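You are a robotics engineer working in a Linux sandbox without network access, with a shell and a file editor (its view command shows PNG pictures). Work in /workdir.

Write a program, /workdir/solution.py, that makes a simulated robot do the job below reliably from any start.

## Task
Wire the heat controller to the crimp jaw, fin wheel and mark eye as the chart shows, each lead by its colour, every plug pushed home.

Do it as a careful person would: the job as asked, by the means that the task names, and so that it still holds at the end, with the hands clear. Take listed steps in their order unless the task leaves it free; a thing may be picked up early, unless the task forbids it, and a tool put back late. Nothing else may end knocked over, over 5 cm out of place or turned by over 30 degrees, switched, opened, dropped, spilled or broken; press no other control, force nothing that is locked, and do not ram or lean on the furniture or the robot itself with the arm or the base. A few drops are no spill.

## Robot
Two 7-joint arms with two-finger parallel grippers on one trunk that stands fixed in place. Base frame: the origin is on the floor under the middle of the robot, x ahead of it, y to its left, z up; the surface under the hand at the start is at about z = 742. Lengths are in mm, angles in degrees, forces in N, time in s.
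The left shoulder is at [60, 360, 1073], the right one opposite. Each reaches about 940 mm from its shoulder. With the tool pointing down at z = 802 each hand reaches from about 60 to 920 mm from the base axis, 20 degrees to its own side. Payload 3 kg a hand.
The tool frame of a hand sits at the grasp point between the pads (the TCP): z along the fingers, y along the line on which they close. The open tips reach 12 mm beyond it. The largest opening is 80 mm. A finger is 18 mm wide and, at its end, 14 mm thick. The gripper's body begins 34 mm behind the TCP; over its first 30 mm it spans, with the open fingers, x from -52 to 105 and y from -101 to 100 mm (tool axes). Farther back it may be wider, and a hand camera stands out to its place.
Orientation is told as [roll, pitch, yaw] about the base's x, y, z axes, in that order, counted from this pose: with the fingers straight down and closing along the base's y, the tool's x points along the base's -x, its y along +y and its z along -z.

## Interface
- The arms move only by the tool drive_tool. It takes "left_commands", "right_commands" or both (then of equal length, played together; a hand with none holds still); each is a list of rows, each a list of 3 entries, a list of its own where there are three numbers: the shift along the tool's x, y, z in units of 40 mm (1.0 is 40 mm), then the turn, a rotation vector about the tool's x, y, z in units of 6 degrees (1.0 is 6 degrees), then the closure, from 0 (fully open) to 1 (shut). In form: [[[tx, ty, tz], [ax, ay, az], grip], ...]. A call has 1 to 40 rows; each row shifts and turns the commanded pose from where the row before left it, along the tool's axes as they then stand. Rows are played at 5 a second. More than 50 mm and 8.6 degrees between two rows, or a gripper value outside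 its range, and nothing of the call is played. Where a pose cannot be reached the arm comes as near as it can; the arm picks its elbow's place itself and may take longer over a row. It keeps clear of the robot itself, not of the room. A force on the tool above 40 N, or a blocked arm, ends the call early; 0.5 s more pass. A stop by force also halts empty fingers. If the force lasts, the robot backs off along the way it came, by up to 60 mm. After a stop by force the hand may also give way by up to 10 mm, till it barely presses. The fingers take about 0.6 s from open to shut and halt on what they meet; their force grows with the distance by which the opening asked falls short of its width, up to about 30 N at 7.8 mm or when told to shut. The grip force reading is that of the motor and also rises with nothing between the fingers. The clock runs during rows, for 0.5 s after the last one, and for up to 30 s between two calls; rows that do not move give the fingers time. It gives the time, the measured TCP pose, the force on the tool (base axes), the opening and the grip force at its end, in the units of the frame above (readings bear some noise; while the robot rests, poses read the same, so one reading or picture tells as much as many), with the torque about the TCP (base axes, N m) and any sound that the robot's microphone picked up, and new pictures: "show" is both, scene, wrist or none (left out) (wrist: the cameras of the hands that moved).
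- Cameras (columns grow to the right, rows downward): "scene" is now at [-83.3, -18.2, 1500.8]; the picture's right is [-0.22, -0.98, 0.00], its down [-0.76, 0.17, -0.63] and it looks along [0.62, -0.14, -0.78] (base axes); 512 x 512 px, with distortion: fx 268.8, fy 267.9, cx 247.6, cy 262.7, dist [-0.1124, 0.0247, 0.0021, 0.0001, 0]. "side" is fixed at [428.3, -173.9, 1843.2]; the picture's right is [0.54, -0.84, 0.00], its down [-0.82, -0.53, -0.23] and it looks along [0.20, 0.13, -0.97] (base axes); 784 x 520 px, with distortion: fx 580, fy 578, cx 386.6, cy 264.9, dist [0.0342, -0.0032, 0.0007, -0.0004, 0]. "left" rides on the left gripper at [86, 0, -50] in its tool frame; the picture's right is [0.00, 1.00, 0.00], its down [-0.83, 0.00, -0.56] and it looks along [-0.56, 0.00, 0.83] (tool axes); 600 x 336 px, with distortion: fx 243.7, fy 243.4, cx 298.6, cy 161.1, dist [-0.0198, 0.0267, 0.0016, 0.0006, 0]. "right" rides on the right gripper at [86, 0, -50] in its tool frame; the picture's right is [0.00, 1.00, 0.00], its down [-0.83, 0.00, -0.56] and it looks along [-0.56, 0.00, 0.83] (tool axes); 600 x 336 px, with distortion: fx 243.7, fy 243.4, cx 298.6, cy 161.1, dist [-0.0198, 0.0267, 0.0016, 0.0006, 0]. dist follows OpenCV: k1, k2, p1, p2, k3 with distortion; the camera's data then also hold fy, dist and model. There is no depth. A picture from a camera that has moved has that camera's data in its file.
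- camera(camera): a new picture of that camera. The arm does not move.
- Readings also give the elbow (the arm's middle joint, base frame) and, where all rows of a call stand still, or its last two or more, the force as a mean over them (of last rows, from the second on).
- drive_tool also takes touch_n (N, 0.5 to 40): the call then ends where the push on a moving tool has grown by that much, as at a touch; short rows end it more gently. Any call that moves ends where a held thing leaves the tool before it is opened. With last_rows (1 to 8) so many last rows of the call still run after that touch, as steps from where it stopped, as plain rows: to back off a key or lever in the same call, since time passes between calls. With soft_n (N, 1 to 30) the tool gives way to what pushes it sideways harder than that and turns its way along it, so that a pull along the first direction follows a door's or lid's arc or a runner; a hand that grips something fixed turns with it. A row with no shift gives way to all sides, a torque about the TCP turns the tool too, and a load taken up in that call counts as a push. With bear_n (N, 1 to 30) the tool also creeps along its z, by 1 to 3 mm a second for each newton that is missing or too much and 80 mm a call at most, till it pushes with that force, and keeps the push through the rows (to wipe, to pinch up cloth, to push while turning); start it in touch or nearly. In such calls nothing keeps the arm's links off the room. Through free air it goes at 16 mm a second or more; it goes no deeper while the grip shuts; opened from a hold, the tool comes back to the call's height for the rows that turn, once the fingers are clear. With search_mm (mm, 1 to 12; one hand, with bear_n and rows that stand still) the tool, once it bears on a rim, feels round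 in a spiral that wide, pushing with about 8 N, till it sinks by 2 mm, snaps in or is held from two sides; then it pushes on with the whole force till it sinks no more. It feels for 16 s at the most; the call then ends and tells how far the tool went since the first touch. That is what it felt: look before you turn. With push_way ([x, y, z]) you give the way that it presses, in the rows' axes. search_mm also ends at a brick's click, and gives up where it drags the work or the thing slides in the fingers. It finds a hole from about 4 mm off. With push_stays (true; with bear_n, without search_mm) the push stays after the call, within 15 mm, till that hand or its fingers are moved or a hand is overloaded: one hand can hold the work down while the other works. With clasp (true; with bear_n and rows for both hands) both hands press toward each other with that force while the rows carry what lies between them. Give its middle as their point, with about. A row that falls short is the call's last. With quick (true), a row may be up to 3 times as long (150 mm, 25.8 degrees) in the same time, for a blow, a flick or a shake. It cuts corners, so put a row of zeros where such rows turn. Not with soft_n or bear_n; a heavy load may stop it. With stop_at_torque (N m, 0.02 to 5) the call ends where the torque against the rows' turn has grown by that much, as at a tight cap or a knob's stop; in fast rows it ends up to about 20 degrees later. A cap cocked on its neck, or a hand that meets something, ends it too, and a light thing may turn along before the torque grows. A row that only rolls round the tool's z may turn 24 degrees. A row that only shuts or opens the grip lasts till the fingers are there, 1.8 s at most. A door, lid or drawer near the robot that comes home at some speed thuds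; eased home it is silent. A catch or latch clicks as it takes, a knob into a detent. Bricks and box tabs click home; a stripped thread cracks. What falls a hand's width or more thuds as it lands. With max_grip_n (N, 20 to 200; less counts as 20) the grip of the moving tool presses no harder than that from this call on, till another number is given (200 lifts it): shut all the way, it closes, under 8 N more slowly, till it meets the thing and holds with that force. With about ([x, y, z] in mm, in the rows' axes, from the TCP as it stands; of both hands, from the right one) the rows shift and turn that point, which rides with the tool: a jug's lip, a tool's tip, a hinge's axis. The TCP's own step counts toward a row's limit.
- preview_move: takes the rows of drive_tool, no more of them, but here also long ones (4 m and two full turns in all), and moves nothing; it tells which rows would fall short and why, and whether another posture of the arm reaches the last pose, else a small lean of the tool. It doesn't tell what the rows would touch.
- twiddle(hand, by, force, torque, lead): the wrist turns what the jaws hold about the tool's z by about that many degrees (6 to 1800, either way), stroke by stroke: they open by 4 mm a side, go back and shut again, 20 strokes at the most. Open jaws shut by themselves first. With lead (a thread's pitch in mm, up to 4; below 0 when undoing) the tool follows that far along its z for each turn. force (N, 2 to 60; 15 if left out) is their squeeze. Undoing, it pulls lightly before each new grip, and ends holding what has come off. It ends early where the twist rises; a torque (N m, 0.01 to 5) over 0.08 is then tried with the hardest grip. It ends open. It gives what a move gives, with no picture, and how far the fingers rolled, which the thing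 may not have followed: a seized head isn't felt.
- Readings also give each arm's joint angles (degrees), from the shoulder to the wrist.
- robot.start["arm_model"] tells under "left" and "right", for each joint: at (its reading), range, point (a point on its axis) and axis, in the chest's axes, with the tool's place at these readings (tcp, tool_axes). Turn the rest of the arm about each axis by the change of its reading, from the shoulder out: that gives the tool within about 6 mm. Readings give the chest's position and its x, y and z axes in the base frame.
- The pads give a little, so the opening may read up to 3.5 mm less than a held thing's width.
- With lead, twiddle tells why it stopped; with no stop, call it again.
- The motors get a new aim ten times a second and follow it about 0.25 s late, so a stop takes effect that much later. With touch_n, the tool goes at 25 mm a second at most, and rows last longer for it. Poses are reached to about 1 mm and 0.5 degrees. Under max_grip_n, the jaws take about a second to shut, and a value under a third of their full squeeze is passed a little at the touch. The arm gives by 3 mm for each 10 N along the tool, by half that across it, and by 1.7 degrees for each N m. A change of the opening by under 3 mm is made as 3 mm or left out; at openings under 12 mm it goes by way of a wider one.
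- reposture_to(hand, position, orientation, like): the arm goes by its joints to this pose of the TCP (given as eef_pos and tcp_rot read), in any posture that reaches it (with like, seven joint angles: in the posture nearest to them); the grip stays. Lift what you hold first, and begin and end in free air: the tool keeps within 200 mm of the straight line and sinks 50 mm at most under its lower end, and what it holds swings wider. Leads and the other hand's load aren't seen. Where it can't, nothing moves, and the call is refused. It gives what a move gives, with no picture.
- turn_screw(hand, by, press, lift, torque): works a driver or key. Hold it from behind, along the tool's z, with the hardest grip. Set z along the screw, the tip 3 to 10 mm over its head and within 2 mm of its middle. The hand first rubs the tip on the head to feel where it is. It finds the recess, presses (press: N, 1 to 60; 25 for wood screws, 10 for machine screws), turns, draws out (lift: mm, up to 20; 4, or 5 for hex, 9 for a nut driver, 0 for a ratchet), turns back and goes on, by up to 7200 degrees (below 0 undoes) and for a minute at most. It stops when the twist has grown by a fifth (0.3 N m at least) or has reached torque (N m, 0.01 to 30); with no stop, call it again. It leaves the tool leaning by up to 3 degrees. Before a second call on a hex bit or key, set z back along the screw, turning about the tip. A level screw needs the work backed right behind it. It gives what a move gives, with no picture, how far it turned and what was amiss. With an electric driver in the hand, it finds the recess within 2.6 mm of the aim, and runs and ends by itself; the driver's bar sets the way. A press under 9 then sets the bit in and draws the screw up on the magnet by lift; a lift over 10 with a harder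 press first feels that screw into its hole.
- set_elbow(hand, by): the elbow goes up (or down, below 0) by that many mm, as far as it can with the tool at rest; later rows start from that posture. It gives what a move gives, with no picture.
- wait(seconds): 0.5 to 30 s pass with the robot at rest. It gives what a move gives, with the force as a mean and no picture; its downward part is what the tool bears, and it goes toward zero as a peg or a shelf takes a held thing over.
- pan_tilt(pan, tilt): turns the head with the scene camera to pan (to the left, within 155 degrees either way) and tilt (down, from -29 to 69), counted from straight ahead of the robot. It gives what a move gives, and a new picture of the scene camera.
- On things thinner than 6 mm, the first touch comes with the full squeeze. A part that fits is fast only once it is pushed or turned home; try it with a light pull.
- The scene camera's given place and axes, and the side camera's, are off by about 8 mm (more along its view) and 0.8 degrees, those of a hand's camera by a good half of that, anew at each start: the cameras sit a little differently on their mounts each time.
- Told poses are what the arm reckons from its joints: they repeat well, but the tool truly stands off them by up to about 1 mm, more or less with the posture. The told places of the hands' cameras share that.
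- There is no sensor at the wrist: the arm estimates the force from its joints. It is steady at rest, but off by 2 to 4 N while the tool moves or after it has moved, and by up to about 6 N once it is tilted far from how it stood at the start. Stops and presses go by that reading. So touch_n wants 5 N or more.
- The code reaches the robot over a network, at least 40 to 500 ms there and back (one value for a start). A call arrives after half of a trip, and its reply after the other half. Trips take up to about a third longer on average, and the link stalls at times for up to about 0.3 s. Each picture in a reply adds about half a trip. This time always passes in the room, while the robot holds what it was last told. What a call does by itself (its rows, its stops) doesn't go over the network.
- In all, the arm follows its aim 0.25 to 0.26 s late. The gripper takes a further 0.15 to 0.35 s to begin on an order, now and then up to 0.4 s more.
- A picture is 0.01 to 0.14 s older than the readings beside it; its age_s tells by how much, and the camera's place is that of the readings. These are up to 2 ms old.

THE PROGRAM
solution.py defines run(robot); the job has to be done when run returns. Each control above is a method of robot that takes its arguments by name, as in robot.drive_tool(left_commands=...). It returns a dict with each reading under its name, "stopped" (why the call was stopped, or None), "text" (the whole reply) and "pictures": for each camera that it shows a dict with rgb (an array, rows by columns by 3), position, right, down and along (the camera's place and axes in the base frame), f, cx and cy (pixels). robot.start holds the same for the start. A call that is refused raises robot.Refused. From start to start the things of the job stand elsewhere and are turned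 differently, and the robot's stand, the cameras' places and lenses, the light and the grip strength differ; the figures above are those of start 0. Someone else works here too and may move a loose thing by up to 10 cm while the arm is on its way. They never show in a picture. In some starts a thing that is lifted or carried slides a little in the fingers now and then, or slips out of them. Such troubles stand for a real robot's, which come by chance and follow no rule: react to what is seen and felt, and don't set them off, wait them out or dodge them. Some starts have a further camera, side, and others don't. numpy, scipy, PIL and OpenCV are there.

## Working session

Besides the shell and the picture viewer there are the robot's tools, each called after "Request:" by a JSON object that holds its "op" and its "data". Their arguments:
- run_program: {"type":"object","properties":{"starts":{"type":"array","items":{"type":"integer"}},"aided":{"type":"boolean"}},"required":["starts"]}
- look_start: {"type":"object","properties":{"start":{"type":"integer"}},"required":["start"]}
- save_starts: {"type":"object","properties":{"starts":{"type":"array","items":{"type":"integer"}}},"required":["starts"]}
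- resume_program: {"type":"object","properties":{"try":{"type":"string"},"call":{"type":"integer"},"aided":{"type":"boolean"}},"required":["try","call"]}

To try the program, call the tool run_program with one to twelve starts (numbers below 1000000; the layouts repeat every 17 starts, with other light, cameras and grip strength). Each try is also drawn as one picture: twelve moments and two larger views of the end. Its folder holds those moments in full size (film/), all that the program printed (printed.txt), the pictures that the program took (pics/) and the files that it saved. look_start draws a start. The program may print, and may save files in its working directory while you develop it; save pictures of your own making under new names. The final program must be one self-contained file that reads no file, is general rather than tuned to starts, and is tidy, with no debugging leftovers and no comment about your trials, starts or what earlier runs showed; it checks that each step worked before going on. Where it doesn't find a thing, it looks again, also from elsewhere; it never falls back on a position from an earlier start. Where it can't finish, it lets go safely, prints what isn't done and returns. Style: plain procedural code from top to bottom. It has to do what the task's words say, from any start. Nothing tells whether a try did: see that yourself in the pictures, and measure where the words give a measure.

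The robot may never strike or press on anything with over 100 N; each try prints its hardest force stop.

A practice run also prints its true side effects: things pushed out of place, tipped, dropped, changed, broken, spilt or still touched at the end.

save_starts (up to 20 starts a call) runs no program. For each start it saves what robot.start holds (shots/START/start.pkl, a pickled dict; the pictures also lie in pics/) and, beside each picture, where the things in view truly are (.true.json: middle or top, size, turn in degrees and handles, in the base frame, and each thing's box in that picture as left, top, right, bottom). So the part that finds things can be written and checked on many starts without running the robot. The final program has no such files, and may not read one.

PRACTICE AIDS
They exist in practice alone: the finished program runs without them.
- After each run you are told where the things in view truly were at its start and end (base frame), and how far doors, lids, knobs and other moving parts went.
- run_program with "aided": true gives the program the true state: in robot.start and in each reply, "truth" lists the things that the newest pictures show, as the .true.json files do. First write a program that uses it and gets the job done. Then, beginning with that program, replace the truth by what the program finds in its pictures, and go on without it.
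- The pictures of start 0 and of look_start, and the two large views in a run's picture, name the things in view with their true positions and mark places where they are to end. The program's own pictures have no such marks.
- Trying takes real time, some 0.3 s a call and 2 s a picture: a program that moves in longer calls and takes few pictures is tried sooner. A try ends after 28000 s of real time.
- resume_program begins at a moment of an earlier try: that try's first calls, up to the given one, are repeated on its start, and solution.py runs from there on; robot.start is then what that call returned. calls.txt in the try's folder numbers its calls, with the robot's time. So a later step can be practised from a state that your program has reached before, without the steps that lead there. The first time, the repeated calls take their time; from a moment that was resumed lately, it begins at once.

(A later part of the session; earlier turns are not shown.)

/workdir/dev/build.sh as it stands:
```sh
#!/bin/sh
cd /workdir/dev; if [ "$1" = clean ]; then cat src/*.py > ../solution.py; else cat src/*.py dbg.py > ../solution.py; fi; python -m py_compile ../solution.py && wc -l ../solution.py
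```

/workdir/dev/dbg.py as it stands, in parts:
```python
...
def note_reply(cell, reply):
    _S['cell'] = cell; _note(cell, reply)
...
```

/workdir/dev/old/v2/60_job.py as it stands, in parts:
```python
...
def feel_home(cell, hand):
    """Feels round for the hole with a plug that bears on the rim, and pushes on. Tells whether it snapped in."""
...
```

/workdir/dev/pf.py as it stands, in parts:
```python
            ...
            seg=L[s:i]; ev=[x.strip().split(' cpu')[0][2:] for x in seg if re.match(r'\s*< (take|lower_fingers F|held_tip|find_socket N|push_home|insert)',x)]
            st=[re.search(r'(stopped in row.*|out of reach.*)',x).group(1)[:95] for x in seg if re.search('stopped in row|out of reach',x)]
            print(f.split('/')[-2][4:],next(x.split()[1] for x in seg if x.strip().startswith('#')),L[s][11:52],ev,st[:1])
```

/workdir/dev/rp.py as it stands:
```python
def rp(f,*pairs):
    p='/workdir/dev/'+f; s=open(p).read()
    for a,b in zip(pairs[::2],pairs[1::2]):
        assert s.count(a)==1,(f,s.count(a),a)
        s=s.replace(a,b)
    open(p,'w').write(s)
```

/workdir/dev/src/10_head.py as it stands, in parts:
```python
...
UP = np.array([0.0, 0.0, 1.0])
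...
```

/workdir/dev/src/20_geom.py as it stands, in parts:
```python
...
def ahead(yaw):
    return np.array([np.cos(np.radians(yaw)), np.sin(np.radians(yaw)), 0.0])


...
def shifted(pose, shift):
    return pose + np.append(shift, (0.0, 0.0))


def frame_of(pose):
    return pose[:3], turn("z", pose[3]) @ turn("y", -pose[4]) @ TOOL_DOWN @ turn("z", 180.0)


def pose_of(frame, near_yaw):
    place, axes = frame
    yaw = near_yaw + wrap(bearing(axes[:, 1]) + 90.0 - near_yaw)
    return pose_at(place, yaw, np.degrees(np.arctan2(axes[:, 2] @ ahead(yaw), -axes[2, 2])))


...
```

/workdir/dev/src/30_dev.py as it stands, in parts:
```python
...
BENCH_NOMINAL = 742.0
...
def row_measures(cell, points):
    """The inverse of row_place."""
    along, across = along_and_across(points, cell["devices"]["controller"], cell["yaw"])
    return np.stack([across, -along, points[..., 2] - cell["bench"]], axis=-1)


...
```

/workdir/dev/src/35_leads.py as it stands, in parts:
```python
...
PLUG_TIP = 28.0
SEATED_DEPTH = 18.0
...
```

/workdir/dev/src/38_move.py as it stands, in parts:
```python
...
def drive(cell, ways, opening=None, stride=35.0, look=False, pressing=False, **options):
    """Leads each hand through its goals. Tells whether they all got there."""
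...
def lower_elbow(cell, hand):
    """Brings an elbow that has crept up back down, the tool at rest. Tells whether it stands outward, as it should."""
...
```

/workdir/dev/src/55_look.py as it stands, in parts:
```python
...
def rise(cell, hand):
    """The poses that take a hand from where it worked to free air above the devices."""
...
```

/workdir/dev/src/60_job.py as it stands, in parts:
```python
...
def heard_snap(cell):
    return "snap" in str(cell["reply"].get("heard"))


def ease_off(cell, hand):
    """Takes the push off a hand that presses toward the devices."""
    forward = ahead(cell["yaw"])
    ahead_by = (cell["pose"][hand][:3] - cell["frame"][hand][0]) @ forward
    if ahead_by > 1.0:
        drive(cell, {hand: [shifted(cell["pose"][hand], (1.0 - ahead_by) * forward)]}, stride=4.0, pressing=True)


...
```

Request:
{"op": "run_program", "data": {"starts": [19,21,25,26,27,31,32,33,23,24], "aided": true}}

```text
start 19: the program ran to its end; ended at 943 s after 410 calls; force stops 2, the hardest at 115 N; side effects: none; picture: runs/012_start19/film.png
truly, at the start (base frame, mm): green lead middle [602.0, 57.0, 734.0]; green plug middle [729.0, 96.0, 738.0], turned -91.0 degrees; green plug middle [728.0, 16.0, 738.0], turned -91.0 degrees; red lead middle [545.0, 142.0, 734.0]; red plug middle [632.0, 242.0, 738.0], turned -44.0 degrees; red plug middle [677.0, 160.0, 738.0], turned -67.0 degrees; yellow lead middle [508.0, -498.0, 734.0]; yellow plug middle [653.0, -461.0, 738.0], turned -88.0 degrees; yellow plug middle [609.0, -568.0, 738.0], turned -92.0 degrees; blue lead middle [549.0, -146.0, 734.0]; blue plug middle [643.0, -54.0, 738.0], turned -65.0 degrees; blue plug middle [693.0, -171.0, 738.0], turned -87.0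 degrees; orange lead middle [519.0, -235.0, 734.0]; orange plug middle [646.0, -208.0, 738.0], turned -88.0 degrees; orange plug middle [642.0, -248.0, 738.0], turned -80.0 degrees
truly, at the end (base frame, mm): green lead middle [628.0, 26.0, 753.0]; green plug middle [749.0, 102.0, 775.0], turned -90.0 degrees; green plug middle [748.0, -52.0, 774.0], turned -90.0 degrees; red lead middle [641.0, 31.0, 753.0]; red plug middle [749.0, 154.0, 775.0], turned -90.0 degrees; red plug middle [748.0, -96.0, 776.0], turned -93.0 degrees; yellow lead middle [679.0, -325.0, 772.0]; yellow plug middle [749.0, -142.0, 775.0], turned -90.0 degrees; yellow plug middle [748.0, -507.0, 776.0], turned -90.0 degrees; blue lead middle [633.0, -296.0, 757.0]; blue plug middle [748.0, -188.0, 776.0], turned -88.0 degrees; blue plug middle [748.0, -403.0, 775.0], turned -90.0 degrees; orange lead middle [626.0, -290.0, 753.0]; orange plug middle [748.0, -233.0, 776.0], turned -88.0 degrees; orange plug middle [748.0, -351.0, 775.0], turned -91.0 degrees
10 seated; pl:bR+ pl:oR+ sh:bR+ pl:oR+ pl:bR+ pl:gR+ pl:gL+ pl:rL+ pl:rL+ pl:yR+ pl:yR- pl:yR+

start 21: the program ran to its end; ended at 1080 s after 453 calls; force stops 2, the hardest at 54 N; side effects: none; picture: runs/012_start21/film.png
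truly, at the start (base frame, mm): green lead middle [597.0, 43.0, 748.0]; green plug middle [730.0, 84.0, 752.0], turned -101.0 degrees; green plug middle [700.0, -65.0, 752.0], turned -113.0 degrees; red lead middle [640.0, 266.0, 748.0]; red plug middle [750.0, 174.0, 752.0], turned -144.0 degrees; red plug middle [665.0, 146.0, 752.0], turned -147.0 degrees; yellow lead middle [464.0, -363.0, 748.0]; yellow plug middle [587.0, -358.0, 752.0], turned -146.0 degrees; yellow plug middle [554.0, -462.0, 752.0], turned -136.0 degrees; blue lead middle [534.0, -167.0, 748.0]; blue plug middle [625.0, -113.0, 752.0], turned -90.0 degrees; blue plug middle [682.0, -164.0, 752.0], turned -81.0 degrees; orange lead middle [482.0, -255.0, 748.0]; orange plug middle [612.0, -213.0, 752.0], turned -84.0 degrees; orange plug middle [601.0, -267.0, 752.0], turned -77.0 degrees
truly, at the end (base frame, mm): green lead middle [635.0, 48.0, 767.0]; green plug middle [769.0, 97.0, 790.0], turned -102.0 degrees; green plug middle [735.0, -52.0, 790.0], turned -105.0 degrees; red lead middle [647.0, 50.0, 769.0]; red plug middle [780.0, 148.0, 790.0], turned -102.0 degrees; red plug middle [726.0, -97.0, 790.0], turned -104.0 degrees; yellow lead middle [608.0, -307.0, 786.0]; yellow plug middle [716.0, -142.0, 791.0], turned -100.0 degrees; yellow plug middle [638.0, -497.0, 790.0], turned -103.0 degrees; blue lead middle [571.0, -266.0, 770.0]; blue plug middle [706.0, -186.0, 790.0], turned -100.0 degrees; blue plug middle [660.0, -396.0, 790.0], turned -103.0 degrees; orange lead middle [566.0, -261.0, 766.0]; orange plug middle [696.0, -230.0, 791.0], turned -100.0 degrees; orange plug middle [671.0, -345.0, 790.0], turned -103.0 degrees
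10 seated; sh:yR+ pl:gR+ pl:rL+ sh:gL+ pl:yR+ pl:bR+ pl:oR+ sh:bR+ pl:rR+ pl:gL+ sh:oR+ pl:oR+ sh:yR+ pl:bR+ pl:yR+

start 25: the program ran to its end; ended at 1097 s after 449 calls; force stops 4, the hardest at 53 N; side effects: none; picture: runs/012_start25/film.png
truly, at the start (base frame, mm): green lead middle [615.0, 262.0, 738.0]; green plug middle [738.0, 292.0, 742.0], turned -104.0 degrees; green plug middle [737.0, 182.0, 742.0], turned -113.0 degrees; red lead middle [582.0, 372.0, 739.0]; red plug middle [675.0, 483.0, 742.0], turned -71.0 degrees; red plug middle [685.0, 407.0, 742.0], turned -36.0 degrees; yellow lead middle [632.0, -129.0, 738.0]; yellow plug middle [749.0, -32.0, 742.0], turned -52.0 degrees; yellow plug middle [752.0, -210.0, 742.0], turned -111.0 degrees; blue lead middle [585.0, 70.0, 738.0]; blue plug middle [716.0, 114.0, 742.0], turned -85.0 degrees; blue plug middle [698.0, 70.0, 742.0], turned -65.0 degrees; orange lead middle [610.0, -135.0, 739.0]; orange plug middle [671.0, -40.0, 742.0], turned -70.0 degrees; orange plug middle [769.0, -124.0, 742.0], turned -77.0 degrees
truly, at the end (base frame, mm): green lead middle [656.0, 247.0, 757.0]; green plug middle [771.0, 331.0, 780.0], turned -86.0 degrees; green plug middle [780.0, 179.0, 780.0], turned -89.0 degrees; red lead middle [666.0, 247.0, 763.0]; red plug middle [768.0, 383.0, 780.0], turned -86.0 degrees; red plug middle [782.0, 134.0, 780.0], turned -89.0 degrees; yellow lead middle [730.0, -98.0, 776.0]; yellow plug middle [786.0, 88.0, 780.0], turned -86.0 degrees; yellow plug middle [809.0, -276.0, 780.0], turned -87.0 degrees; blue lead middle [681.0, -73.0, 761.0]; blue plug middle [788.0, 42.0, 780.0], turned -84.0 degrees; blue plug middle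 [802.0, -173.0, 780.0], turned -87.0 degrees; orange lead middle [674.0, -67.0, 756.0]; orange plug middle [792.0, -2.0, 780.0], turned -86.0 degrees; orange plug middle [799.0, -121.0, 780.0], turned -87.0 degrees
10 seated; sh:yR+ pl:yR+ pl:oR+ pl:oR+ pl:bR+ sh:bL+ pl:bL+ pl:gL+ pl:gL+ sh:rL+ sh:yR+ pl:yR+ pl:rL+ pl:rL+

start 26: the program ran to its end; ended at 2656 s after 957 calls; force stops 1, the hardest at 55 N; side effects: none; picture: runs/012_start26/film.png
truly, at the start (base frame, mm): green lead middle [559.0, 47.0, 745.0]; green plug middle [709.0, 44.0, 748.0], turned -102.0 degrees; green plug middle [638.0, -46.0, 748.0], turned -110.0 degrees; red lead middle [633.0, 283.0, 744.0]; red plug middle [766.0, 255.0, 748.0], turned -128.0 degrees; red plug middle [708.0, 171.0, 748.0], turned -123.0 degrees; yellow lead middle [419.0, -495.0, 744.0]; yellow plug middle [556.0, -448.0, 748.0], turned -78.0 degrees; yellow plug middle [523.0, -533.0, 748.0], turned -60.0 degrees; blue lead middle [559.0, 6.0, 744.0]; blue plug middle [710.0, -2.0, 748.0], turned -102.0 degrees; blue plug middle [631.0, -94.0, 748.0], turned -116.0 degrees; orange lead middle [465.0, -239.0, 744.0]; orange plug middle [561.0, -138.0, 748.0], turned -47.0 degrees; orange plug middle [587.0, -223.0, 748.0], turned -47.0 degrees
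truly, at the end (base frame, mm): green lead middle [670.0, -43.0, 775.0]; green plug middle [735.0, 64.0, 785.0], turned -96.0 degrees; green plug middle [716.0, -88.0, 786.0], turned 74.0 degrees; red lead middle [618.0, 2.0, 765.0]; red plug middle [741.0, 116.0, 786.0], turned -97.0 degrees; red plug middle [711.0, -133.0, 786.0], turned -98.0 degrees; yellow lead middle [613.0, -352.0, 779.0]; yellow plug middle [705.0, -179.0, 786.0], turned -95.0 degrees; yellow plug middle [662.0, -540.0, 786.0], turned -97.0 degrees; blue lead middle [584.0, -334.0, 780.0]; blue plug middle [700.0, -224.0, 786.0], turned -95.0 degrees; blue plug middle [674.0, -437.0, 786.0], turned 83.0 degrees; orange lead middle [570.0, -302.0, 760.0]; orange plug middle [694.0, -268.0, 786.0], turned -95.0 degrees; orange plug middle [680.0, -386.0, 786.0], turned -97.0 degrees
10 seated; sh:rL+ sh:bL+ pl:oR+ pl:oR+ pl:bR+ sh:bR+ pl:gL+ sh:bR- sh:gR+ sh:bR- sh:bR- sh:bR- pl:rL+ sh:rL+ sh:bR- pl:yR+ pl:gR- pl:gR- sh:gR+ sh:gR+ sh:gR+ sh:gL- sh:gR- sh:gR- sh:gR- sh:gR- sh:gR- sh:bR- sh:gR+ sh:gR+ pl:yR+ sh:bR- sh:bR- sh:bR+ sh:gR- sh:gR+ pl:gR+ pl:rR+ sh:bR+ sh:bR+ pl:bR- pl:bR- sh:bR+ pl:bR- pl:bR- sh:bR+ pl:bR+

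start 27: the program ran to its end; ended at 1080 s after 480 calls; force stops 6, the hardest at 58 N; side effects: loom blue a is still touched; picture: runs/012_start27/film.png
truly, at the start (base frame, mm): green lead middle [580.0, 21.0, 742.0]; green plug middle [667.0, 134.0, 744.0], turned -50.0 degrees; green plug middle [682.0, 70.0, 744.0], turned -35.0 degrees; red lead middle [649.0, 355.0, 740.0]; red plug middle [756.0, 327.0, 744.0], turned -154.0 degrees; red plug middle [714.0, 213.0, 744.0], turned -143.0 degrees; yellow lead middle [631.0, -481.0, 740.0]; yellow plug middle [703.0, -362.0, 744.0], turned -47.0 degrees; yellow plug middle [774.0, -475.0, 744.0], turned -73.0 degrees; blue lead middle [627.0, -13.0, 740.0]; blue plug middle [759.0, -9.0, 744.0], turned -106.0 degrees; blue plug middle [738.0, -86.0, 744.0], turned -106.0 degrees; orange lead middle [602.0, -261.0, 740.0]; orange plug middle [691.0, -153.0, 744.0], turned -56.0 degrees; orange plug middle [732.0, -250.0, 744.0], turned -53.0 degrees
truly, at the end (base frame, mm): green lead middle [661.0, 135.0, 760.0]; green plug middle [783.0, 208.0, 782.0], turned -90.0 degrees; green plug middle [780.0, 56.0, 782.0], turned -94.0 degrees; red lead middle [680.0, 142.0, 771.0]; red plug middle [784.0, 260.0, 782.0], turned -91.0 degrees; red plug middle [780.0, 11.0, 782.0], turned 86.0 degrees; yellow lead middle [708.0, -217.0, 778.0]; yellow plug middle [780.0, -36.0, 782.0], turned -91.0 degrees; yellow plug middle [775.0, -400.0, 782.0], turned -91.0 degrees; blue lead middle [663.0, -188.0, 763.0]; blue plug middle [779.0, -82.0, 783.0], turned -87.0 degrees; blue plug middle [776.0, -296.0, 782.0], turned -91.0 degrees; orange lead middle [656.0, -180.0, 759.0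]; orange plug middle [778.0, -126.0, 782.0], turned -89.0 degrees; orange plug middle [777.0, -245.0, 782.0], turned -91.0 degrees
10 seated; sh:bR+ sh:rL+ pl:rL+ sh:rL+ sh:rL+ sh:rL+ pl:gL+ pl:rL+ pl:gL+ pl:yR+ pl:oR+ pl:bR+ pl:oR+ sh:bR+ pl:bR+ pl:yR+

start 31: the program ran to its end; ended at 1429 s after 567 calls; force stops 0; side effects: none; picture: runs/012_start31/film.png
truly, at the start (base frame, mm): green lead middle [541.0, 297.0, 746.0]; green plug middle [661.0, 362.0, 750.0], turned -75.0 degrees; green plug middle [667.0, 287.0, 750.0], turned -80.0 degrees; red lead middle [572.0, 446.0, 746.0]; red plug middle [682.0, 459.0, 750.0], turned -109.0 degrees; red plug middle [709.0, 429.0, 750.0], turned -79.0 degrees; yellow lead middle [662.0, -238.0, 746.0]; yellow plug middle [745.0, -136.0, 750.0], turned -67.0 degrees; yellow plug middle [807.0, -240.0, 750.0], turned -60.0 degrees; blue lead middle [616.0, 33.0, 748.0]; blue plug middle [687.0, 141.0, 750.0], turned -53.0 degrees; blue plug middle [742.0, 80.0, 751.0], turned -52.0 degrees; orange lead middle [633.0, 8.0, 748.0]; orange plug middle [766.0, -11.0, 750.0], turned -118.0 degrees; orange plug middle [726.0, -83.0, 750.0], turned -113.0 degrees
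truly, at the end (base frame, mm): green lead middle [632.0, 255.0, 767.0]; green plug middle [741.0, 348.0, 788.0], turned -81.0 degrees; green plug middle [762.0, 196.0, 788.0], turned -84.0 degrees; red lead middle [643.0, 261.0, 767.0]; red plug middle [733.0, 399.0, 788.0], turned -80.0 degrees; red plug middle [768.0, 152.0, 788.0], turned -84.0 degrees; yellow lead middle [729.0, -85.0, 783.0]; yellow plug middle [775.0, 106.0, 789.0], turned -80.0 degrees; yellow plug middle [827.0, -255.0, 788.0], turned -82.0 degrees; blue lead middle [702.0, -69.0, 781.0]; blue plug middle [781.0, 63.0, 788.0], turned -84.0 degrees; blue plug middle [812.0, -152.0, 788.0], turned 98.0 degrees; orange lead middle [701.0, -43.0, 769.0]; orange plug middle [788.0, 17.0, 788.0], turned -81.0 degrees; orange plug middle [805.0, -100.0, 788.0], turned -82.0 degrees
10 seated; sh:rL+ sh:yR+ sh:oR+ pl:oL+ pl:oR+ sh:bL+ sh:bR+ sh:bR+ pl:rL+ pl:gL+ sh:gL+ pl:rL+ pl:gL+ pl:yR+ pl:bR+ sh:yR+ pl:bL+ sh:yR+ sh:yR- sh:yR+ pl:yL+

start 32: the program ran to its end; ended at 2101 s after 840 calls; force stops 3, the hardest at 63 N; side effects: none; picture: runs/012_start32/film.png
truly, at the start (base frame, mm): green lead middle [599.0, 62.0, 737.0]; green plug middle [623.0, 212.0, 741.0], turned -27.0 degrees; green plug middle [729.0, 105.0, 741.0], turned -39.0 degrees; red lead middle [682.0, 409.0, 737.0]; red plug middle [807.0, 412.0, 741.0], turned -107.0 degrees; red plug middle [797.0, 329.0, 741.0], turned -113.0 degrees; yellow lead middle [506.0, -373.0, 737.0]; yellow plug middle [578.0, -257.0, 741.0], turned -48.0 degrees; yellow plug middle [638.0, -342.0, 741.0], turned -63.0 degrees; blue lead middle [508.0, -49.0, 738.0]; blue plug middle [643.0, -20.0, 741.0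], turned -93.0 degrees; blue plug middle [624.0, -91.0, 741.0], turned -90.0 degrees; orange lead middle [467.0, -133.0, 739.0]; orange plug middle [585.0, -135.0, 741.0], turned -115.0 degrees; orange plug middle [586.0, -209.0, 741.0], turned -110.0 degrees
truly, at the end (base frame, mm): green lead middle [666.0, 102.0, 756.0]; green plug middle [776.0, 187.0, 779.0], turned 82.0 degrees; green plug middle [754.0, 36.0, 778.0], turned 79.0 degrees; red lead middle [657.0, 132.0, 760.0]; red plug middle [783.0, 239.0, 779.0], turned -98.0 degrees; red plug middle [747.0, -8.0, 779.0], turned -101.0 degrees; yellow lead middle [649.0, -225.0, 771.0]; yellow plug middle [742.0, -54.0, 779.0], turned -98.0 degrees; yellow plug middle [691.0, -415.0, 779.0], turned -99.0 degrees; blue lead middle [621.0, -222.0, 765.0]; blue plug middle [735.0, -100.0, 779.0], turned 84.0 degrees; blue plug middle [706.0, -313.0, 779.0], turned -153.0 degrees; orange lead middle [620.0, -173.0, 764.0]; orange plug middle [729.0, -144.0, 779.0], turned 85.0 degrees; orange plug middle [713.0, -261.0, 779.0], turned -99.0 degrees
10 seated; sh:oR+ sh:bR+ sh:gL+ sh:bR+ sh:rL+ sh:yR+ pl:bR+ pl:gL+ pl:yR+ pl:oR+ sh:gL+ sh:yR+ pl:gL+ sh:oL- sh:yR+ pl:yR+ sh:oL+ sh:oR+ sh:oR+ sh:oR+ sh:bR+ sh:bR- sh:bR- sh:bR- sh:bR- pl:rL+ sh:rL+ sh:bR- sh:rL+ pl:rL+ sh:bR+ sh:oR+ pl:oR+ sh:bR- sh:bR+ sh:bR- sh:bR- sh:bR+ pl:bR+

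start 33: the program ran to its end; ended at 941 s after 446 calls; force stops 7, the hardest at 116 N; side effects: none; picture: runs/012_start33/film.png
truly, at the start (base frame, mm): green lead middle [589.0, 163.0, 751.0]; green plug middle [678.0, 258.0, 755.0], turned -40.0 degrees; green plug middle [712.0, 198.0, 755.0], turned -66.0 degrees; red lead middle [536.0, 273.0, 751.0]; red plug middle [555.0, 382.0, 755.0], turned -42.0 degrees; red plug middle [669.0, 358.0, 755.0], turned -40.0 degrees; yellow lead middle [555.0, -259.0, 751.0]; yellow plug middle [690.0, -181.0, 755.0], turned -66.0 degrees; yellow plug middle [664.0, -324.0, 755.0], turned -90.0 degrees; blue lead middle [543.0, 68.0, 752.0]; blue plug middle [653.0, 62.0, 755.0], turned -107.0 degrees; blue plug middle [671.0, 78.0, 755.0], turned -108.0 degrees; orange lead middle [528.0, -154.0, 751.0]; orange plug middle [609.0, -47.0, 755.0], turned -56.0 degrees; orange plug middle [663.0, -132.0, 755.0], turned -66.0 degrees
truly, at the end (base frame, mm): green lead middle [608.0, 239.0, 768.0]; green plug middle [705.0, 324.0, 792.0], turned -77.0 degrees; green plug middle [738.0, 174.0, 793.0], turned -80.0 degrees; red lead middle [613.0, 234.0, 772.0]; red plug middle [694.0, 374.0, 792.0], turned -77.0 degrees; red plug middle [747.0, 130.0, 792.0], turned -81.0 degrees; yellow lead middle [728.0, -108.0, 789.0]; yellow plug middle [757.0, 85.0, 792.0], turned -77.0 degrees; yellow plug middle [835.0, -271.0, 792.0], turned -78.0 degrees; blue lead middle [702.0, -90.0, 777.0]; blue plug middle [813.0, -170.0, 792.0], turned -78.0 degrees; blue plug middle [766.0, 40.0, 792.0], turned -74.0 degrees; orange lead middle [670.0, -86.0, 769.0]; orange plug middle [777.0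, -3.0, 792.0], turned -78.0 degrees; orange plug middle [802.0, -119.0, 792.0], turned -78.0 degrees
10 seated; sh:yR+ sh:gL+ sh:bL+ pl:gL+ sh:rL+ pl:oR+ pl:oR+ pl:bL+ pl:gL+ pl:bR+ pl:rL+ pl:rL+ pl:yR+ pl:yR+

start 23: the program ran to its end; ended at 1182 s after 486 calls; force stops 3, the hardest at 100 N; side effects: none; picture: runs/012_start23/film.png
truly, at the start (base frame, mm): green lead middle [534.0, 94.0, 734.0]; green plug middle [658.0, 52.0, 737.0], turned -125.0 degrees; green plug middle [612.0, -12.0, 738.0], turned -127.0 degrees; red lead middle [449.0, 95.0, 733.0]; red plug middle [566.0, 153.0, 737.0], turned -80.0 degrees; red plug middle [582.0, 74.0, 737.0], turned -80.0 degrees; yellow lead middle [364.0, -448.0, 733.0]; yellow plug middle [490.0, -373.0, 737.0], turned -73.0 degrees; yellow plug middle [486.0, -491.0, 737.0], turned -83.0 degrees; blue lead middle [578.0, -51.0, 733.0]; blue plug middle [722.0, 1.0, 737.0], turned -76.0 degrees; blue plug middle [672.0, -119.0, 737.0], turned -106.0 degrees; orange lead middle [512.0, -368.0, 733.0]; orange plug middle [617.0, -287.0, 737.0], turned -70.0 degrees; orange plug middle [644.0, -363.0, 737.0], turned -70.0 degrees
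truly, at the end (base frame, mm): green lead middle [626.0, 58.0, 752.0]; green plug middle [759.0, 116.0, 775.0], turned -100.0 degrees; green plug middle [730.0, -35.0, 775.0], turned -102.0 degrees; red lead middle [638.0, 64.0, 755.0]; red plug middle [769.0, 167.0, 775.0], turned -101.0 degrees; red plug middle [721.0, -80.0, 776.0], turned -99.0 degrees; yellow lead middle [609.0, -290.0, 771.0]; yellow plug middle [711.0, -123.0, 775.0], turned -100.0 degrees; yellow plug middle [645.0, -482.0, 775.0], turned -101.0 degrees; blue lead middle [572.0, -260.0, 753.0]; blue plug middle [705.0, -167.0, 775.0], turned -102.0 degrees; blue plug middle [664.0, -380.0, 775.0], turned -101.0 degrees; orange lead middle [565.0, -247.0, 754.0]; orange plug middle [696.0, -213.0, 775.0], turned -99.0 degrees; orange plug middle [674.0, -329.0, 775.0], turned -101.0 degrees
10 seated; sh:bR+ pl:gR- pl:gR+ sh:yR+ sh:rL+ pl:oR+ pl:oR+ pl:bR+ pl:bR+ pl:yR+ pl:yR+ sh:gL+ pl:rL+ sh:gL+ sh:rL+ pl:gL+ sh:rL+ pl:rL+

start 24: the program ran to its end; ended at 1960 s after 811 calls; force stops 1, the hardest at 49 N; side effects: none; picture: runs/012_start24/film.png
truly, at the start (base frame, mm): green lead middle [633.0, -34.0, 743.0]; green plug middle [756.0, 10.0, 747.0], turned -78.0 degrees; green plug middle [754.0, -109.0, 747.0], turned -109.0 degrees; red lead middle [649.0, 116.0, 743.0]; red plug middle [717.0, 210.0, 747.0], turned -59.0 degrees; red plug middle [780.0, 173.0, 747.0], turned -54.0 degrees; yellow lead middle [525.0, -426.0, 743.0]; yellow plug middle [661.0, -506.0, 747.0], turned -129.0 degrees; yellow plug middle [528.0, -547.0, 747.0], turned -145.0 degrees; blue lead middle [566.0, -219.0, 746.0]; blue plug middle [681.0, -126.0, 747.0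], turned -67.0 degrees; blue plug middle [672.0, -225.0, 749.0], turned -58.0 degrees; orange lead middle [513.0, -307.0, 743.0]; orange plug middle [637.0, -285.0, 747.0], turned -105.0 degrees; orange plug middle [637.0, -350.0, 747.0], turned -78.0 degrees
truly, at the end (base frame, mm): green lead middle [658.0, -4.0, 761.0]; green plug middle [785.0, 54.0, 784.0], turned -95.0 degrees; green plug middle [768.0, -97.0, 785.0], turned -99.0 degrees; red lead middle [669.0, -7.0, 766.0]; red plug middle [790.0, 106.0, 784.0], turned -95.0 degrees; red plug middle [764.0, -143.0, 784.0], turned -96.0 degrees; yellow lead middle [670.0, -364.0, 777.0]; yellow plug middle [759.0, -189.0, 785.0], turned -93.0 degrees; yellow plug middle [721.0, -551.0, 784.0], turned -96.0 degrees; blue lead middle [638.0, -318.0, 762.0]; blue plug middle [754.0, -234.0, 785.0], turned -94.0 degrees; blue plug middle [732.0, -448.0, 784.0], turned -96.0 degrees; orange lead middle [641.0, -307.0, 768.0]; orange plug middle [749.0, -278.0, 785.0], turned 87.0 degrees; orange plug middle [737.0, -396.0, 784.0], turned -96.0 degrees
10 seated; sh:gR+ sh:rL+ pl:gL+ pl:oR+ pl:bR+ sh:oR- pl:gR+ pl:bR+ pl:rR+ sh:rL+ pl:rL+ pl:yR- sh:yR+ sh:yR+ sh:yR+ pl:yR+ pl:yR+ sh:oR- sh:oR- sh:oR+ sh:oR- sh:oR- sh:oR- sh:oR- sh:oR- sh:oR+ sh:oR+ pl:oR- sh:oR+ pl:oR- pl:oR- sh:oR+ pl:oR+
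```

```bash
cd /workdir/dev; ls -la ../runs/012*/log.pk | awk '{print $5,$9}'; for s in 19 21 25 26 27 32 33 23 24; do echo == $s; grep -n "stopped" ../runs/012_start$s/trace.txt | grep -v "changed by as much" | sed 's/ o[0-9.]* J/ J/; s/stopped in //' | cut -c1-190 | head -3; done
```

```text
7358457 ../runs/012_start19/log.pk
8600027 ../runs/012_start21/log.pk
8997328 ../runs/012_start23/log.pk
20923090 ../runs/012_start24/log.pk
7118743 ../runs/012_start25/log.pk
22651082 ../runs/012_start26/log.pk
8400748 ../runs/012_start27/log.pk
8652162 ../runs/012_start31/log.pk
15540114 ../runs/012_start32/log.pk
7537209 ../runs/012_start33/log.pk
== 19
57:       # 25 drive 81.6 r [741.7,-402.9,784.6,-0.5,43.5] F[-3.0,-1.4,0.8] J[-63,75,60,105,-133,30,-104] the right tool went since the first touch: [12.3, 0.8, 0.0] heard: snap row 3 (right
304:       # 130 drive 348.2 r [744.9,-51.5,785.4,-1.0,41.4] F[0.3,0.0,0.3] J[-21,76,60,92,-124,52,-88] the right tool went since the first touch: [13.8, 0.0, -1.3] heard: snap row 3 (right 
594:       # 255 drive 631.0 r [749.2,-506.8,788.7,-0.4,44.8] F[-0.9,-0.3,-0.2] J[-73,82,62,100,-128,25,-123] the right tool went since the first touch: [6.0, 0.7, 3.5] row 3 (right hand): i
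== 21
793:   # 364 drive 915.7 r [639.2,-497.3,804.3,-12.4,44.4] F[1.6,0.0,-0.4] J[-91,81,68,127,-143,44,-104] stops so far: 1, the hardest at 40 N row 2 (right hand): the force on the tool passed
922:   # 449 drive 1069.4 r [719.7,-94.7,805.0,-12.3,43.4] F[3.4,-1.9,1.5] J[-28,72,63,103,-126,62,-75] stops so far: 2, the hardest at 54 N row 3 (right hand): the force on the tool passed 
== 25
799: # 381 drive 958.9 l [784.9,44.2,792.2,4.0,44.2] F[1.5,-0.8,1.2] J[-14,74,54,82,-120,48,-86] stops so far: 1, the hardest at 53 N row 3 (left hand): the force on the tool passed its limi
801:   # 382 repos 960.3 l [784.5,44.1,793.4,3.4,43.0] F[3.6,-5.3,-3.6] J[-15,75,56,82,-119,48,-88] stops so far: 2, the hardest at 53 N stopped (left hand): the force on the tool passed its
900: # 445 drive 1085.5 r [786.3,88.2,791.8,4.1,43.1] F[-0.8,4.1,-8.7] J[4,85,58,59,-114,47,-100] stops so far: 3, the hardest at 53 N row 3 (right hand): the force on the tool passed its li
== 26
691:       # 325 drive 845.4 r [705.0,-85.8,795.3,-7.9,45.1] F[0.0,-1.9,0.1] J[-28,72,63,106,-130,62,-76] the right tool went since the first touch: [0.3, 0.5, -0.3] row 3 (right hand): it s
762:       # 353 drive 919.9 r [704.2,-86.3,795.7,-6.9,44.9] F[0.7,-0.8,0.6] J[-30,75,65,106,-132,62,-78] the right tool went since the first touch: [0.1, -0.2, -0.2] row 3 (right hand): it 
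1557:       # 743 drive 2113.2 r [663.3,-436.0,791.2,-5.8,43.7] F[0.3,-1.4,-0.8] J[-81,78,66,123,-142,41,-102] the right tool went since the first touch: [7.9, -1.1, -4.3] row 3 (right hand)
== 27
841: # 395 drive 929.4 l [775.0,10.3,796.0,-1.3,44.0] F[-1.7,3.3,1.8] J[-15,80,61,81,-124,50,-92] stops so far: 1, the hardest at 50 N row 3 (left hand): the force on the tool passed its lim
932:   # 450 drive 1033.2 r [780.1,-81.5,794.1,-0.8,44.6] F[1.8,0.2,1.1] J[-24,78,62,88,-128,50,-90] stops so far: 2, the hardest at 50 N row 2 (right hand): the force on the tool passed its
966: # 476 drive 1075.0 r [775.3,-35.4,792.7,-0.1,44.2] F[1.9,-0.7,-6.2] J[-16,76,58,84,-123,48,-89] stops so far: 3, the hardest at 50 N row 3 (right hand): the force on the tool passed its
== 32
1554: # 756 drive 1949.9 l [741.9,-8.1,795.2,-7.7,43.5] F[-4.2,4.7,8.5] J[-16,77,60,87,-125,47,-92] stops so far: 1, the hardest at 55 N row 3 (left hand): the force on the tool passed its l
1678: # 836 drive 2092.7 r [735.0,-53.4,789.4,-7.7,43.9] F[0.8,0.1,-4.2] J[-20,74,61,95,-126,58,-79] stops so far: 2, the hardest at 62 N row 3 (right hand): the force on the tool passed its
1680:   # 837 repos 2093.8 r [733.3,-53.1,794.0,-7.1,41.7] F[1.7,3.3,-2.3] J[-21,73,61,95,-123,57,-80] stops so far: 3, the hardest at 63 N stopped (right hand): the force on the tool passed
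== 33
801: # 381 drive 830.3 l [765.1,41.1,809.9,12.5,43.2] F[-4.5,1.4,1.9] J[-17,78,64,87,-123,63,-82] stops so far: 1, the hardest at 55 N row 3 (left hand): the force on the tool passed its lim
803:   # 382 repos 831.8 l [751.5,122.6,872.2,12.4,35.3] F[-2.9,0.1,-0.5] J[-34,71,71,100,-111,60,-90] stops so far: 2, the hardest at 61 N stopped (left hand): the force on the tool passed 
871:   # 422 drive 905.8 r [777.7,-2.7,802.9,12.2,44.8] F[0.6,-0.5,-1.0] J[-16,80,61,80,-124,41,-102] stops so far: 3, the hardest at 61 N row 2 (right hand): the force on the tool passed it
== 23
67:     # 35 drive 109.4 r [574.1,-0.5,778.3,-43.0,45.0] F[-0.4,0.3,2.0] J[-8,75,67,104,-111,98,-42] row 4 (right hand): the held thing left the tool; the commanded pose is now the measured 
355:       # 160 drive 440.2 r [658.8,-379.0,784.9,-10.9,43.4] F[2.2,0.1,1.5] J[-69,67,62,124,-142,44,-82] the right tool went since the first touch: [12.3, -3.5, -0.6] heard: snap row 3 (ri
513:       # 225 drive 613.5 r [636.4,-480.4,784.9,-10.7,42.1] F[2.4,0.3,0.0] J[-85,74,64,125,-141,39,-99] the right tool went since the first touch: [12.4, -2.3, -0.8] heard: snap row 3 (ri
== 24
237:       # 109 drive 271.4 r [725.6,-446.1,791.8,-6.9,44.1] F[-1.3,-2.1,-3.6] J[-71,77,64,110,-137,37,-103] the right tool went since the first touch: [2.9, 0.2, -0.9] heard: snap row 3 (r
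608:     # 280 drive 683.5 r [656.8,-503.9,793.7,-38.9,44.9] F[-1.3,-2.7,-0.8] J[-80,74,68,125,-139,65,-76] row 4 (right hand): the held thing left the tool; the commanded pose is now the me
1226:     # 595 drive 1462.0 r [592.1,-148.8,806.9,64.1,44.8] F[-0.9,0.8,-3.1] J[-58,77,60,124,-96,13,-179] row 5 (right hand): the held thing left the tool; the commanded pose is now the me
```

```bash
cd /workdir/dev; T=../runs/012_start19/trace.txt; n=$(grep -n "> press_again" $T | head -1 | cut -d: -f1); tail -n +$n $T | sed 's/J\[[^]]*\]//; s/ cpu.*//' | cut -c1-260 | head -48
```

```text
 > press_again  [crimp jaw,heat]
   # 290 drive 724.6 l [742.1,154.2,809.6,-0.9,44.8] F[-1.4,1.9,1.0] o26.4 
   # 291 drive 726.7 l [742.5,153.7,783.9,-1.0,44.8] F[-0.8,1.7,0.4] o26.4 
   # 292 drive 728.0 l [742.4,153.9,783.9,-0.9,44.8] F[-0.8,2.0,0.4] o13.9 
     true in hand red plug [6.6, -0.2, -8.9] yaw 0 tilt 90
   # 293 drive 728.9 l [742.4,153.9,783.9,-0.9,44.8] F[-0.9,2.1,0.5] o13.9 
     true in hand red plug [6.6, -0.2, -8.9] yaw 0 tilt 90
   > bear_on  left
     # 294 drive 731.6 l [742.8,153.6,783.9,-0.7,44.3] F[-26.5,9.2,3.5] o13.9 
       true in hand red plug [6.2, -0.5, -8.9] yaw 1 tilt 90
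   < bear_on False
   # 295 drive 733.6 l [742.8,153.6,783.9,-0.6,44.3] F[-0.7,1.9,0.6] o25.7 
   # 296 drive 734.9 l [750.6,154.4,788.9,-0.3,44.5] F[-7.3,1.6,2.7] o26.1  stopped in row 3 (left hand): the force on the tool changed by as much as was asked; the commanded pose now lies on the row's line, as far along as the tool got
   # 297 drive 736.0 l [744.8,152.8,782.9,-1.1,44.7] F[-1.7,1.8,0.6] o25.7 
   # 298 drive 737.5 l [744.8,153.3,783.0,-1.1,44.7] F[-1.7,2.1,0.4] o59.7 
   # 299 drive 740.8 l [729.6,153.7,842.0,-1.1,44.6] F[-1.2,2.7,-1.0] o59.7 
 < press_again None
 > press_again  [crimp jaw,probe]
   # 300 drive 742.7 l [741.9,101.4,811.0,-0.7,45.1] F[-3.3,1.4,0.5] o25.7 
   # 301 drive 744.8 l [742.0,101.8,785.9,-0.7,45.0] F[-2.2,1.5,1.7] o25.7 
   # 302 drive 746.2 l [741.9,101.9,785.8,-0.7,45.0] F[-2.2,1.6,1.8] o13.5 
     true in hand green plug [7.1, -0.2, -9.8] yaw 1 tilt 90
   # 303 drive 747.1 l [741.9,101.9,785.8,-0.7,45.0] F[-2.3,1.9,1.7] o13.5 
     true in hand green plug [7.1, -0.2, -9.8] yaw 1 tilt 90
   > bear_on  left
     # 304 drive 749.8 l [742.2,101.7,785.7,-0.6,44.3] F[-26.6,10.3,4.6] o13.5 
       true in hand green plug [6.8, -0.4, -10.7] yaw 1 tilt 90
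   < bear_on False
   # 305 drive 751.9 l [742.2,101.7,785.7,-0.7,44.3] F[-1.7,2.1,1.1] o25.7 
   # 306 drive 753.4 l [750.4,101.6,793.5,-0.5,44.7] F[-1.6,0.6,-0.3] o25.7  stopped in row 4 (left hand): the force on the tool changed by as much as was asked; the commanded pose now lies on the row's line, as far along as the tool got
   # 307 drive 754.7 l [743.1,101.9,784.5,-0.5,44.6] F[-1.2,1.1,0.5] o25.7 
   # 308 drive 756.0 l [743.2,101.9,784.6,-0.5,44.6] F[-1.2,1.1,0.5] o59.7 
   # 309 drive 759.3 l [726.8,101.9,840.2,-0.5,44.6] F[-1.9,2.7,1.3] o59.7 
 < press_again None
 > press_again  [controller,2]
   # 310 drive 762.2 l [741.6,-97.4,810.4,-0.7,45.4] F[-2.8,2.4,1.2] o25.7 
   # 311 drive 764.4 l [741.8,-97.8,784.3,-0.7,45.3] F[-2.5,1.5,0.6] o25.7 
   # 312 drive 765.6 l [741.7,-97.7,784.4,-0.7,45.3] F[-2.7,2.2,0.9] o13.9 
     true in hand red plug [7.3, -0.8, -9.4] yaw 1 tilt 90
   # 313 drive 766.6 l [741.7,-97.7,784.4,-0.7,45.3] F[-2.7,2.3,0.8] o13.9 
     true in hand red plug [7.3, -0.8, -9.4] yaw 1 tilt 90
   > bear_on  left
     # 314 drive 769.3 l [742.0,-97.8,784.5,-0.6,44.7] F[-27.1,12.7,4.5] o13.9 
       true in hand red plug [7.0, 0.1, -9.5] yaw 1 tilt 90
   < bear_on False
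   # 315 drive 771.4 l [742.0,-97.6,784.5,-0.6,44.7] F[-1.8,1.5,1.3] o25.7 
   # 316 drive 772.7 l [749.7,-98.4,788.9,-0.5,45.2] F[-5.1,3.0,2.4] o26.1  stopped in row 3 (left hand): the force on the tool changed by as much as was asked; the commanded pose now lies on the row's line, as far along as the tool got
   # 317 drive 773.8 l [744.1,-96.2,784.2,-0.5,45.3] F[-1.0,0.7,1.9] o25.7 
```

```bash
cd /workdir/dev; for s in 19 33 23; do T=../runs/012_start$s/trace.txt; n=$(grep -n "hardest at 1[0-9][0-9] N" $T | head -1 | cut -d: -f1); echo == $s $n; sed -n $((n-5)),$((n+2))p $T | sed 's/J\[[^]]*\]//; s/ cpu.*//; s/the force on the tool changed.*/touch/' | cut -c1-200; done; grep -h "went since" ../runs/012*/trace.txt | sed 's/.*first touch//' | cut -c1-260 | sort | uniq | head -20
```

```text
== 19 729
   # 322 drive 783.5 l [743.5,-97.3,784.2,-0.5,45.3] F[-4.7,0.3,1.0] o51.5 
   # 323 drive 784.4 l [743.5,-97.2,784.1,-0.6,45.5] F[-3.9,-1.9,0.7] o51.5 
   # 324 drive 785.6 l [743.5,-96.8,784.3,-0.6,45.3] F[-2.1,-0.7,1.2] o52.1  stopped in row 3 (left hand): touch
   # 325 drive 786.5 l [743.6,-96.7,784.1,-0.6,45.4] F[-3.9,-2.6,1.4] o52.5 
 < press_again None
 # 326 drive 788.0 l [742.0,-94.8,795.6,-0.8,44.5] F[-1.5,0.0,2.4] o51.8  stops so far: 1, the hardest at 115 N stopped in row 3 (left hand): the force on the tool passed its limit at 115 N (the readi
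 > take_posture  left [655.2, 188.4, 946.3, -0.6, 22.0]
   # 327 repos 791.2 l [655.2,188.8,946.5,-0.9,22.0] F[-0.8,-0.3,0.4] o52.1  stops so far: 1, the hardest at 115 N
== 33 904
 # 442 drive 935.9 r [758.0,85.4,802.7,12.3,43.1] F[-3.2,-4.5,-10.9] o51.1  stops so far: 4, the hardest at 61 N stopped in row 3 (right hand): the force on the tool passed its limit at 48 N (the read
 > take_posture  right [691.3, -71.3, 963.1, 12.3, 22.0]
   # 443 repos 936.9 r [758.1,84.9,803.6,12.4,42.0] F[-0.7,-0.1,-10.9] o51.3  stops so far: 5, the hardest at 61 N stopped (right hand): the force on the tool passed its limit at 53 N (the readings ar
 < take_posture False
 # 444 drive 938.0 l [560.4,519.3,996.7,34.7,20.1] F[0.6,0.7,-1.6] o59.7  stops so far: 5, the hardest at 61 N
 # 445 drive 939.0 r [757.5,84.2,813.3,12.3,41.8] F[9.4,-0.9,17.9] o59.9  stops so far: 6, the hardest at 116 N stopped in row 3 (right hand): the force on the tool passed its limit at 116 N (the read
 > take_posture  right [560.0, -520.0, 998.1, -35.0, 20.0]
   # 446 repos 940.6 r [773.8,1.4,835.8,7.7,35.8] F[-0.2,-2.2,-0.9] o63.1  stops so far: 7, the hardest at 116 N stopped (right hand): the force on the tool passed its limit at 53 N (the readings are 
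== 23 879
   # 398 drive 1023.1 l [715.9,-78.0,785.5,-10.6,44.4] F[4.9,-2.6,2.7] o51.6 
   # 399 drive 1024.1 l [715.9,-78.0,785.5,-10.6,44.4] F[4.8,-2.6,2.7] o51.6 
   # 400 drive 1025.3 l [715.9,-78.0,785.8,-10.6,44.3] F[1.1,1.1,2.7] o51.6  stopped in row 3 (left hand): touch
   # 401 drive 1026.3 l [715.9,-78.1,785.8,-10.6,44.4] F[4.3,1.5,2.3] o51.6 
 < press_again None
 # 402 drive 1027.5 l [714.1,-78.2,796.1,-10.5,43.6] F[-0.2,1.5,8.8] o59.2  stops so far: 1, the hardest at 100 N stopped in row 3 (left hand): the force on the tool passed its limit at 100 N (the rea
 > take_posture  left [678.0, 218.8, 945.8, -10.7, 22.0]
   # 403 repos 1029.8 l [677.7,218.3,945.5,-10.5,22.3] F[0.1,-1.9,-1.0] o49.6  stops so far: 1, the hardest at 100 N
: [0.1, -0.2, -0.2] stopped in row 3 (right hand): it sank and bears again, or is held from two sides; the commanded pose is now the measured one
: [0.3, 0.5, -0.3] stopped in row 3 (right hand): it sank and bears again, or is held from two sides; the commanded pose is now the measured one
: [0.5, 1.2, 5.8]
: [0.8, -1.1, -5.4]
: [1.2, 1.0, -2.6]
: [1.2, 6.3, 7.3]
: [12.3, -3.5, -0.6] heard: snap stopped in row 3 (right hand): it sank and bears again, or is held from two sides; the commanded pose is now the measured one
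: [12.3, 0.8, 0.0] heard: snap stopped in row 3 (right hand): it sank and bears again, or is held from two sides; the commanded pose is now the measured one
: [12.4, -2.3, -0.8] heard: snap stopped in row 3 (right hand): it sank and bears again, or is held from two sides; the commanded pose is now the measured one
: [12.6, -1.4, -0.7] heard: snap stopped in row 3 (right hand): it sank and bears again, or is held from two sides; the commanded pose is now the measured one
: [13.8, 0.0, -1.3] heard: snap stopped in row 3 (right hand): it sank and bears again, or is held from two sides; the commanded pose is now the measured one
: [2.9, 0.2, -0.9] heard: snap stopped in row 3 (right hand): it sank and bears again, or is held from two sides; the commanded pose is now the measured one
: [5.6, 0.3, -2.8] heard: snap stopped in row 3 (left hand): it sank and bears again, or is held from two sides; the commanded pose is now the measured one
: [6.0, 0.7, 3.5] stopped in row 3 (right hand): it sank and bears again, or is held from two sides; the commanded pose is now the measured one
: [7.9, -1.1, -4.3] stopped in row 3 (right hand): it sank and bears again, or is held from two sides; the commanded pose is now the measured one
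```

```bash
cd /workdir/dev
python - <<'E'
from rp import rp
rp('src/60_job.py',
'''def push_home(cell, hand, entry):
    """Pushes the held plug in from the pose where its tip is level with the face. Tells whether it snapped in."""
    forward, travel_in = ahead(cell["yaw"]), PLUG_TIP - SEATED_DEPTH
    idle = np.array(cell["reply"][hand + "_contact_force"])
    for depth in np.arange(2.0, travel_in + 16.0, 2.5):
        stopped = not drive(cell, {hand: [shifted(entry, depth * forward)]}, stride=2.0, pressing=True)
        sunk = (cell["frame"][hand][0] - entry[:3]) @ forward
        force = (idle - cell["reply"][hand + "_contact_force"]) @ forward
        if heard_snap(cell):
            return True
        if stopped or force > 31.0 or (force > 9.0 and sunk < 1.5) or sunk > travel_in + 4.0:
            break
    return False
''','''def push_home(cell, hand, home, short):
    """Pushes the held plug step by step toward the pose where it is home, from so far short of it.

    Ends at the snap, under a firm push or where the plug bears on the rim. Tells whether it snapped.
    """
    forward, idle = ahead(cell["yaw"]), np.array(cell["reply"][hand + "_contact_force"])
    while short > -16.0:
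        stopped = not drive(cell, {hand: [shifted(home, -short * forward)]}, stride=2.0, pressing=True)
        left = (home[:3] - cell["frame"][hand][0]) @ forward
        force = (idle - cell["reply"][hand + "_contact_force"]) @ forward
        if heard_snap(cell) or stopped or force > FIRM_PUSH or (force > 9.0 and left > NOSE - 1.5) or left < -NOSE:
            break
        short -= min(2.5, (FIRM_PUSH + 3.0 - force) / 5.0)
    snapped = heard_snap(cell)
    ease_off(cell, hand)
    return snapped
''',
'''def bear_on(cell, hand, **search):
    """Presses the held plug firmly toward its socket, feeling round for the hole if asked to. Tells whether it snapped in."""
    way = cell["frame"][hand][1].T @ ahead(cell["yaw"])
    note_reply(cell, cell["robot"].drive_tool(**{hand + "_commands": [[[0, 0, 0], [0, 0, 0], 1.0]] * (3 if search else 10)},
                                              bear_n=28.0, push_way=way.tolist(), **search))
    cell["aim"][hand], cell["pose"][hand] = cell["frame"][hand], pose_of(cell["frame"][hand], cell["yaw"])
    return heard_snap(cell)
''','''def feel_home(cell, hand):
    """Feels round for the hole with a plug that bears on the rim, and pushes on. Tells whether it snapped in."""
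    way = cell["frame"][hand][1].T @ ahead(cell["yaw"])
    note_reply(cell, cell["robot"].drive_tool(**{hand + "_commands": [[[0, 0, 0], [0, 0, 0], 1.0]] * 3},
                                              bear_n=FIRM_PUSH, search_mm=6.0, push_way=way.tolist()))
    cell["aim"][hand], cell["pose"][hand] = cell["frame"][hand], pose_of(cell["frame"][hand], cell["yaw"])
    return heard_snap(cell) and bool(cell["reply"]["stopped"])
''',
'''        home = push_home(cell, hand, shifted(entry, 0.6 * (miss - (miss @ forward) * forward)))
        ease_off(cell, hand)
        if home or bear_on(cell, hand, search_mm=6.0):
''','''        home = shifted(entry, NOSE * forward + 0.6 * (miss - (miss @ forward) * forward))
        if push_home(cell, hand, home, NOSE - 2.0) or feel_home(cell, hand):
''',
"            bear_on(cell, hand)\n","            push_home(cell, hand, grip, -2.5)\n",
"# ---------------------------------------------------------------- handling a plug\n","# ---------------------------------------------------------------- handling a plug\n\nNOSE = PLUG_TIP - SEATED_DEPTH\nFIRM_PUSH = 29.0\n\n",
'''cell = {"robot": robot, "frame": {},''','''cell = {"robot": robot, "bench": BENCH_NOMINAL, "frame": {},''')
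rp('dbg.py',"'bear_on'","'feel_home'")
rp('src/38_move.py',
'''    """Leads each hand through its goals. Tells whether they all got there."""
    plans = {}
    for hand, goals in ways.items():
''','''    """Leads each hand through its goals, feeling its way if it starts low. Tells whether they all got there."""
    plans = {}
    for hand, goals in ways.items():
        if height_of(cell, hand) < 100.0 and not pressing:
            options.setdefault("touch_n", 20.0)
''',
'''def rows_through(''','''def height_of(cell, hand):
    return cell["frame"][hand][0][2] - cell["bench"]


def rows_through(''',
'''    place, axes = frame_of(pose)
    angles =''','''    if height_of(cell, hand) < 170.0:
        return False
    place, axes = frame_of(pose)
    angles =''')
rp('src/55_look.py',
'''    """The poses that take a hand from where it worked to free air above the devices."""
    here = cell["pose"][hand]
    out = row_measures(cell, here[:3])[1]
    low = shifted(here, max(cell["bench"] + 95.0 - here[2], 0.0) * UP)
    high = shifted(here, max(cell["bench"] + 215.0 - here[2], 0.0) * UP - max(110.0 - out, 0.0) * ahead(cell["yaw"]))
    return [low, high]
''','''    """Takes a hand gently from where it worked to free air above the devices; where it is held, it first gives way."""
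    give = np.zeros(3)
    for push in (12.0, 16.0, 22.0):
        if height_of(cell, hand) > 190.0:
            return
        here, idle = shifted(cell["pose"][hand], give), np.array(cell["reply"][hand + "_contact_force"])
        _, out, up = row_measures(cell, here[:3])
        high = shifted(here, (215.0 - up) * UP - max(110.0 - out, 0.0) * ahead(cell["yaw"]))
        drive(cell, {hand: [here, shifted(here, max(95.0 - up, 0.0) * UP), high]}, stride=10.0, touch_n=push)
        pull = cell["reply"][hand + "_contact_force"] - idle
        give = 15.0 * pull / (np.linalg.norm(pull) + 3.0)
''',
'''    arrived = drive(cell, {hand: rise(cell, hand) + [goal]})
    if not arrived or not lower_elbow(cell, hand):''','''    rise(cell, hand)
    if not drive(cell, {hand: [goal]}) or not lower_elbow(cell, hand):''')
E
./build.sh; for s in 26 24; do grep -n "passed its limit" ../runs/012_start$s/trace.txt | cut -c1-80; grep -n "> press_again" ../runs/012_start$s/trace.txt | head -1; done; python top.py 012_start26 0 1 2 4 5 6 7 8 9 10 12 15
```

```text
1533 ../solution.py
1981:   # 953 drive 2647.2 r [704.0,-132.1,799.3,-6.7,43.4] F[-0.3,-0.5,-0.1] o2
1811: > press_again  [crimp jaw,heat]
1622:   # 807 drive 1952.0 r [759.2,-142.5,797.0,-5.3,44.2] F[-3.2,-3.2,-1.6] o3
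1444: > press_again  [crimp jaw,heat]
50
```

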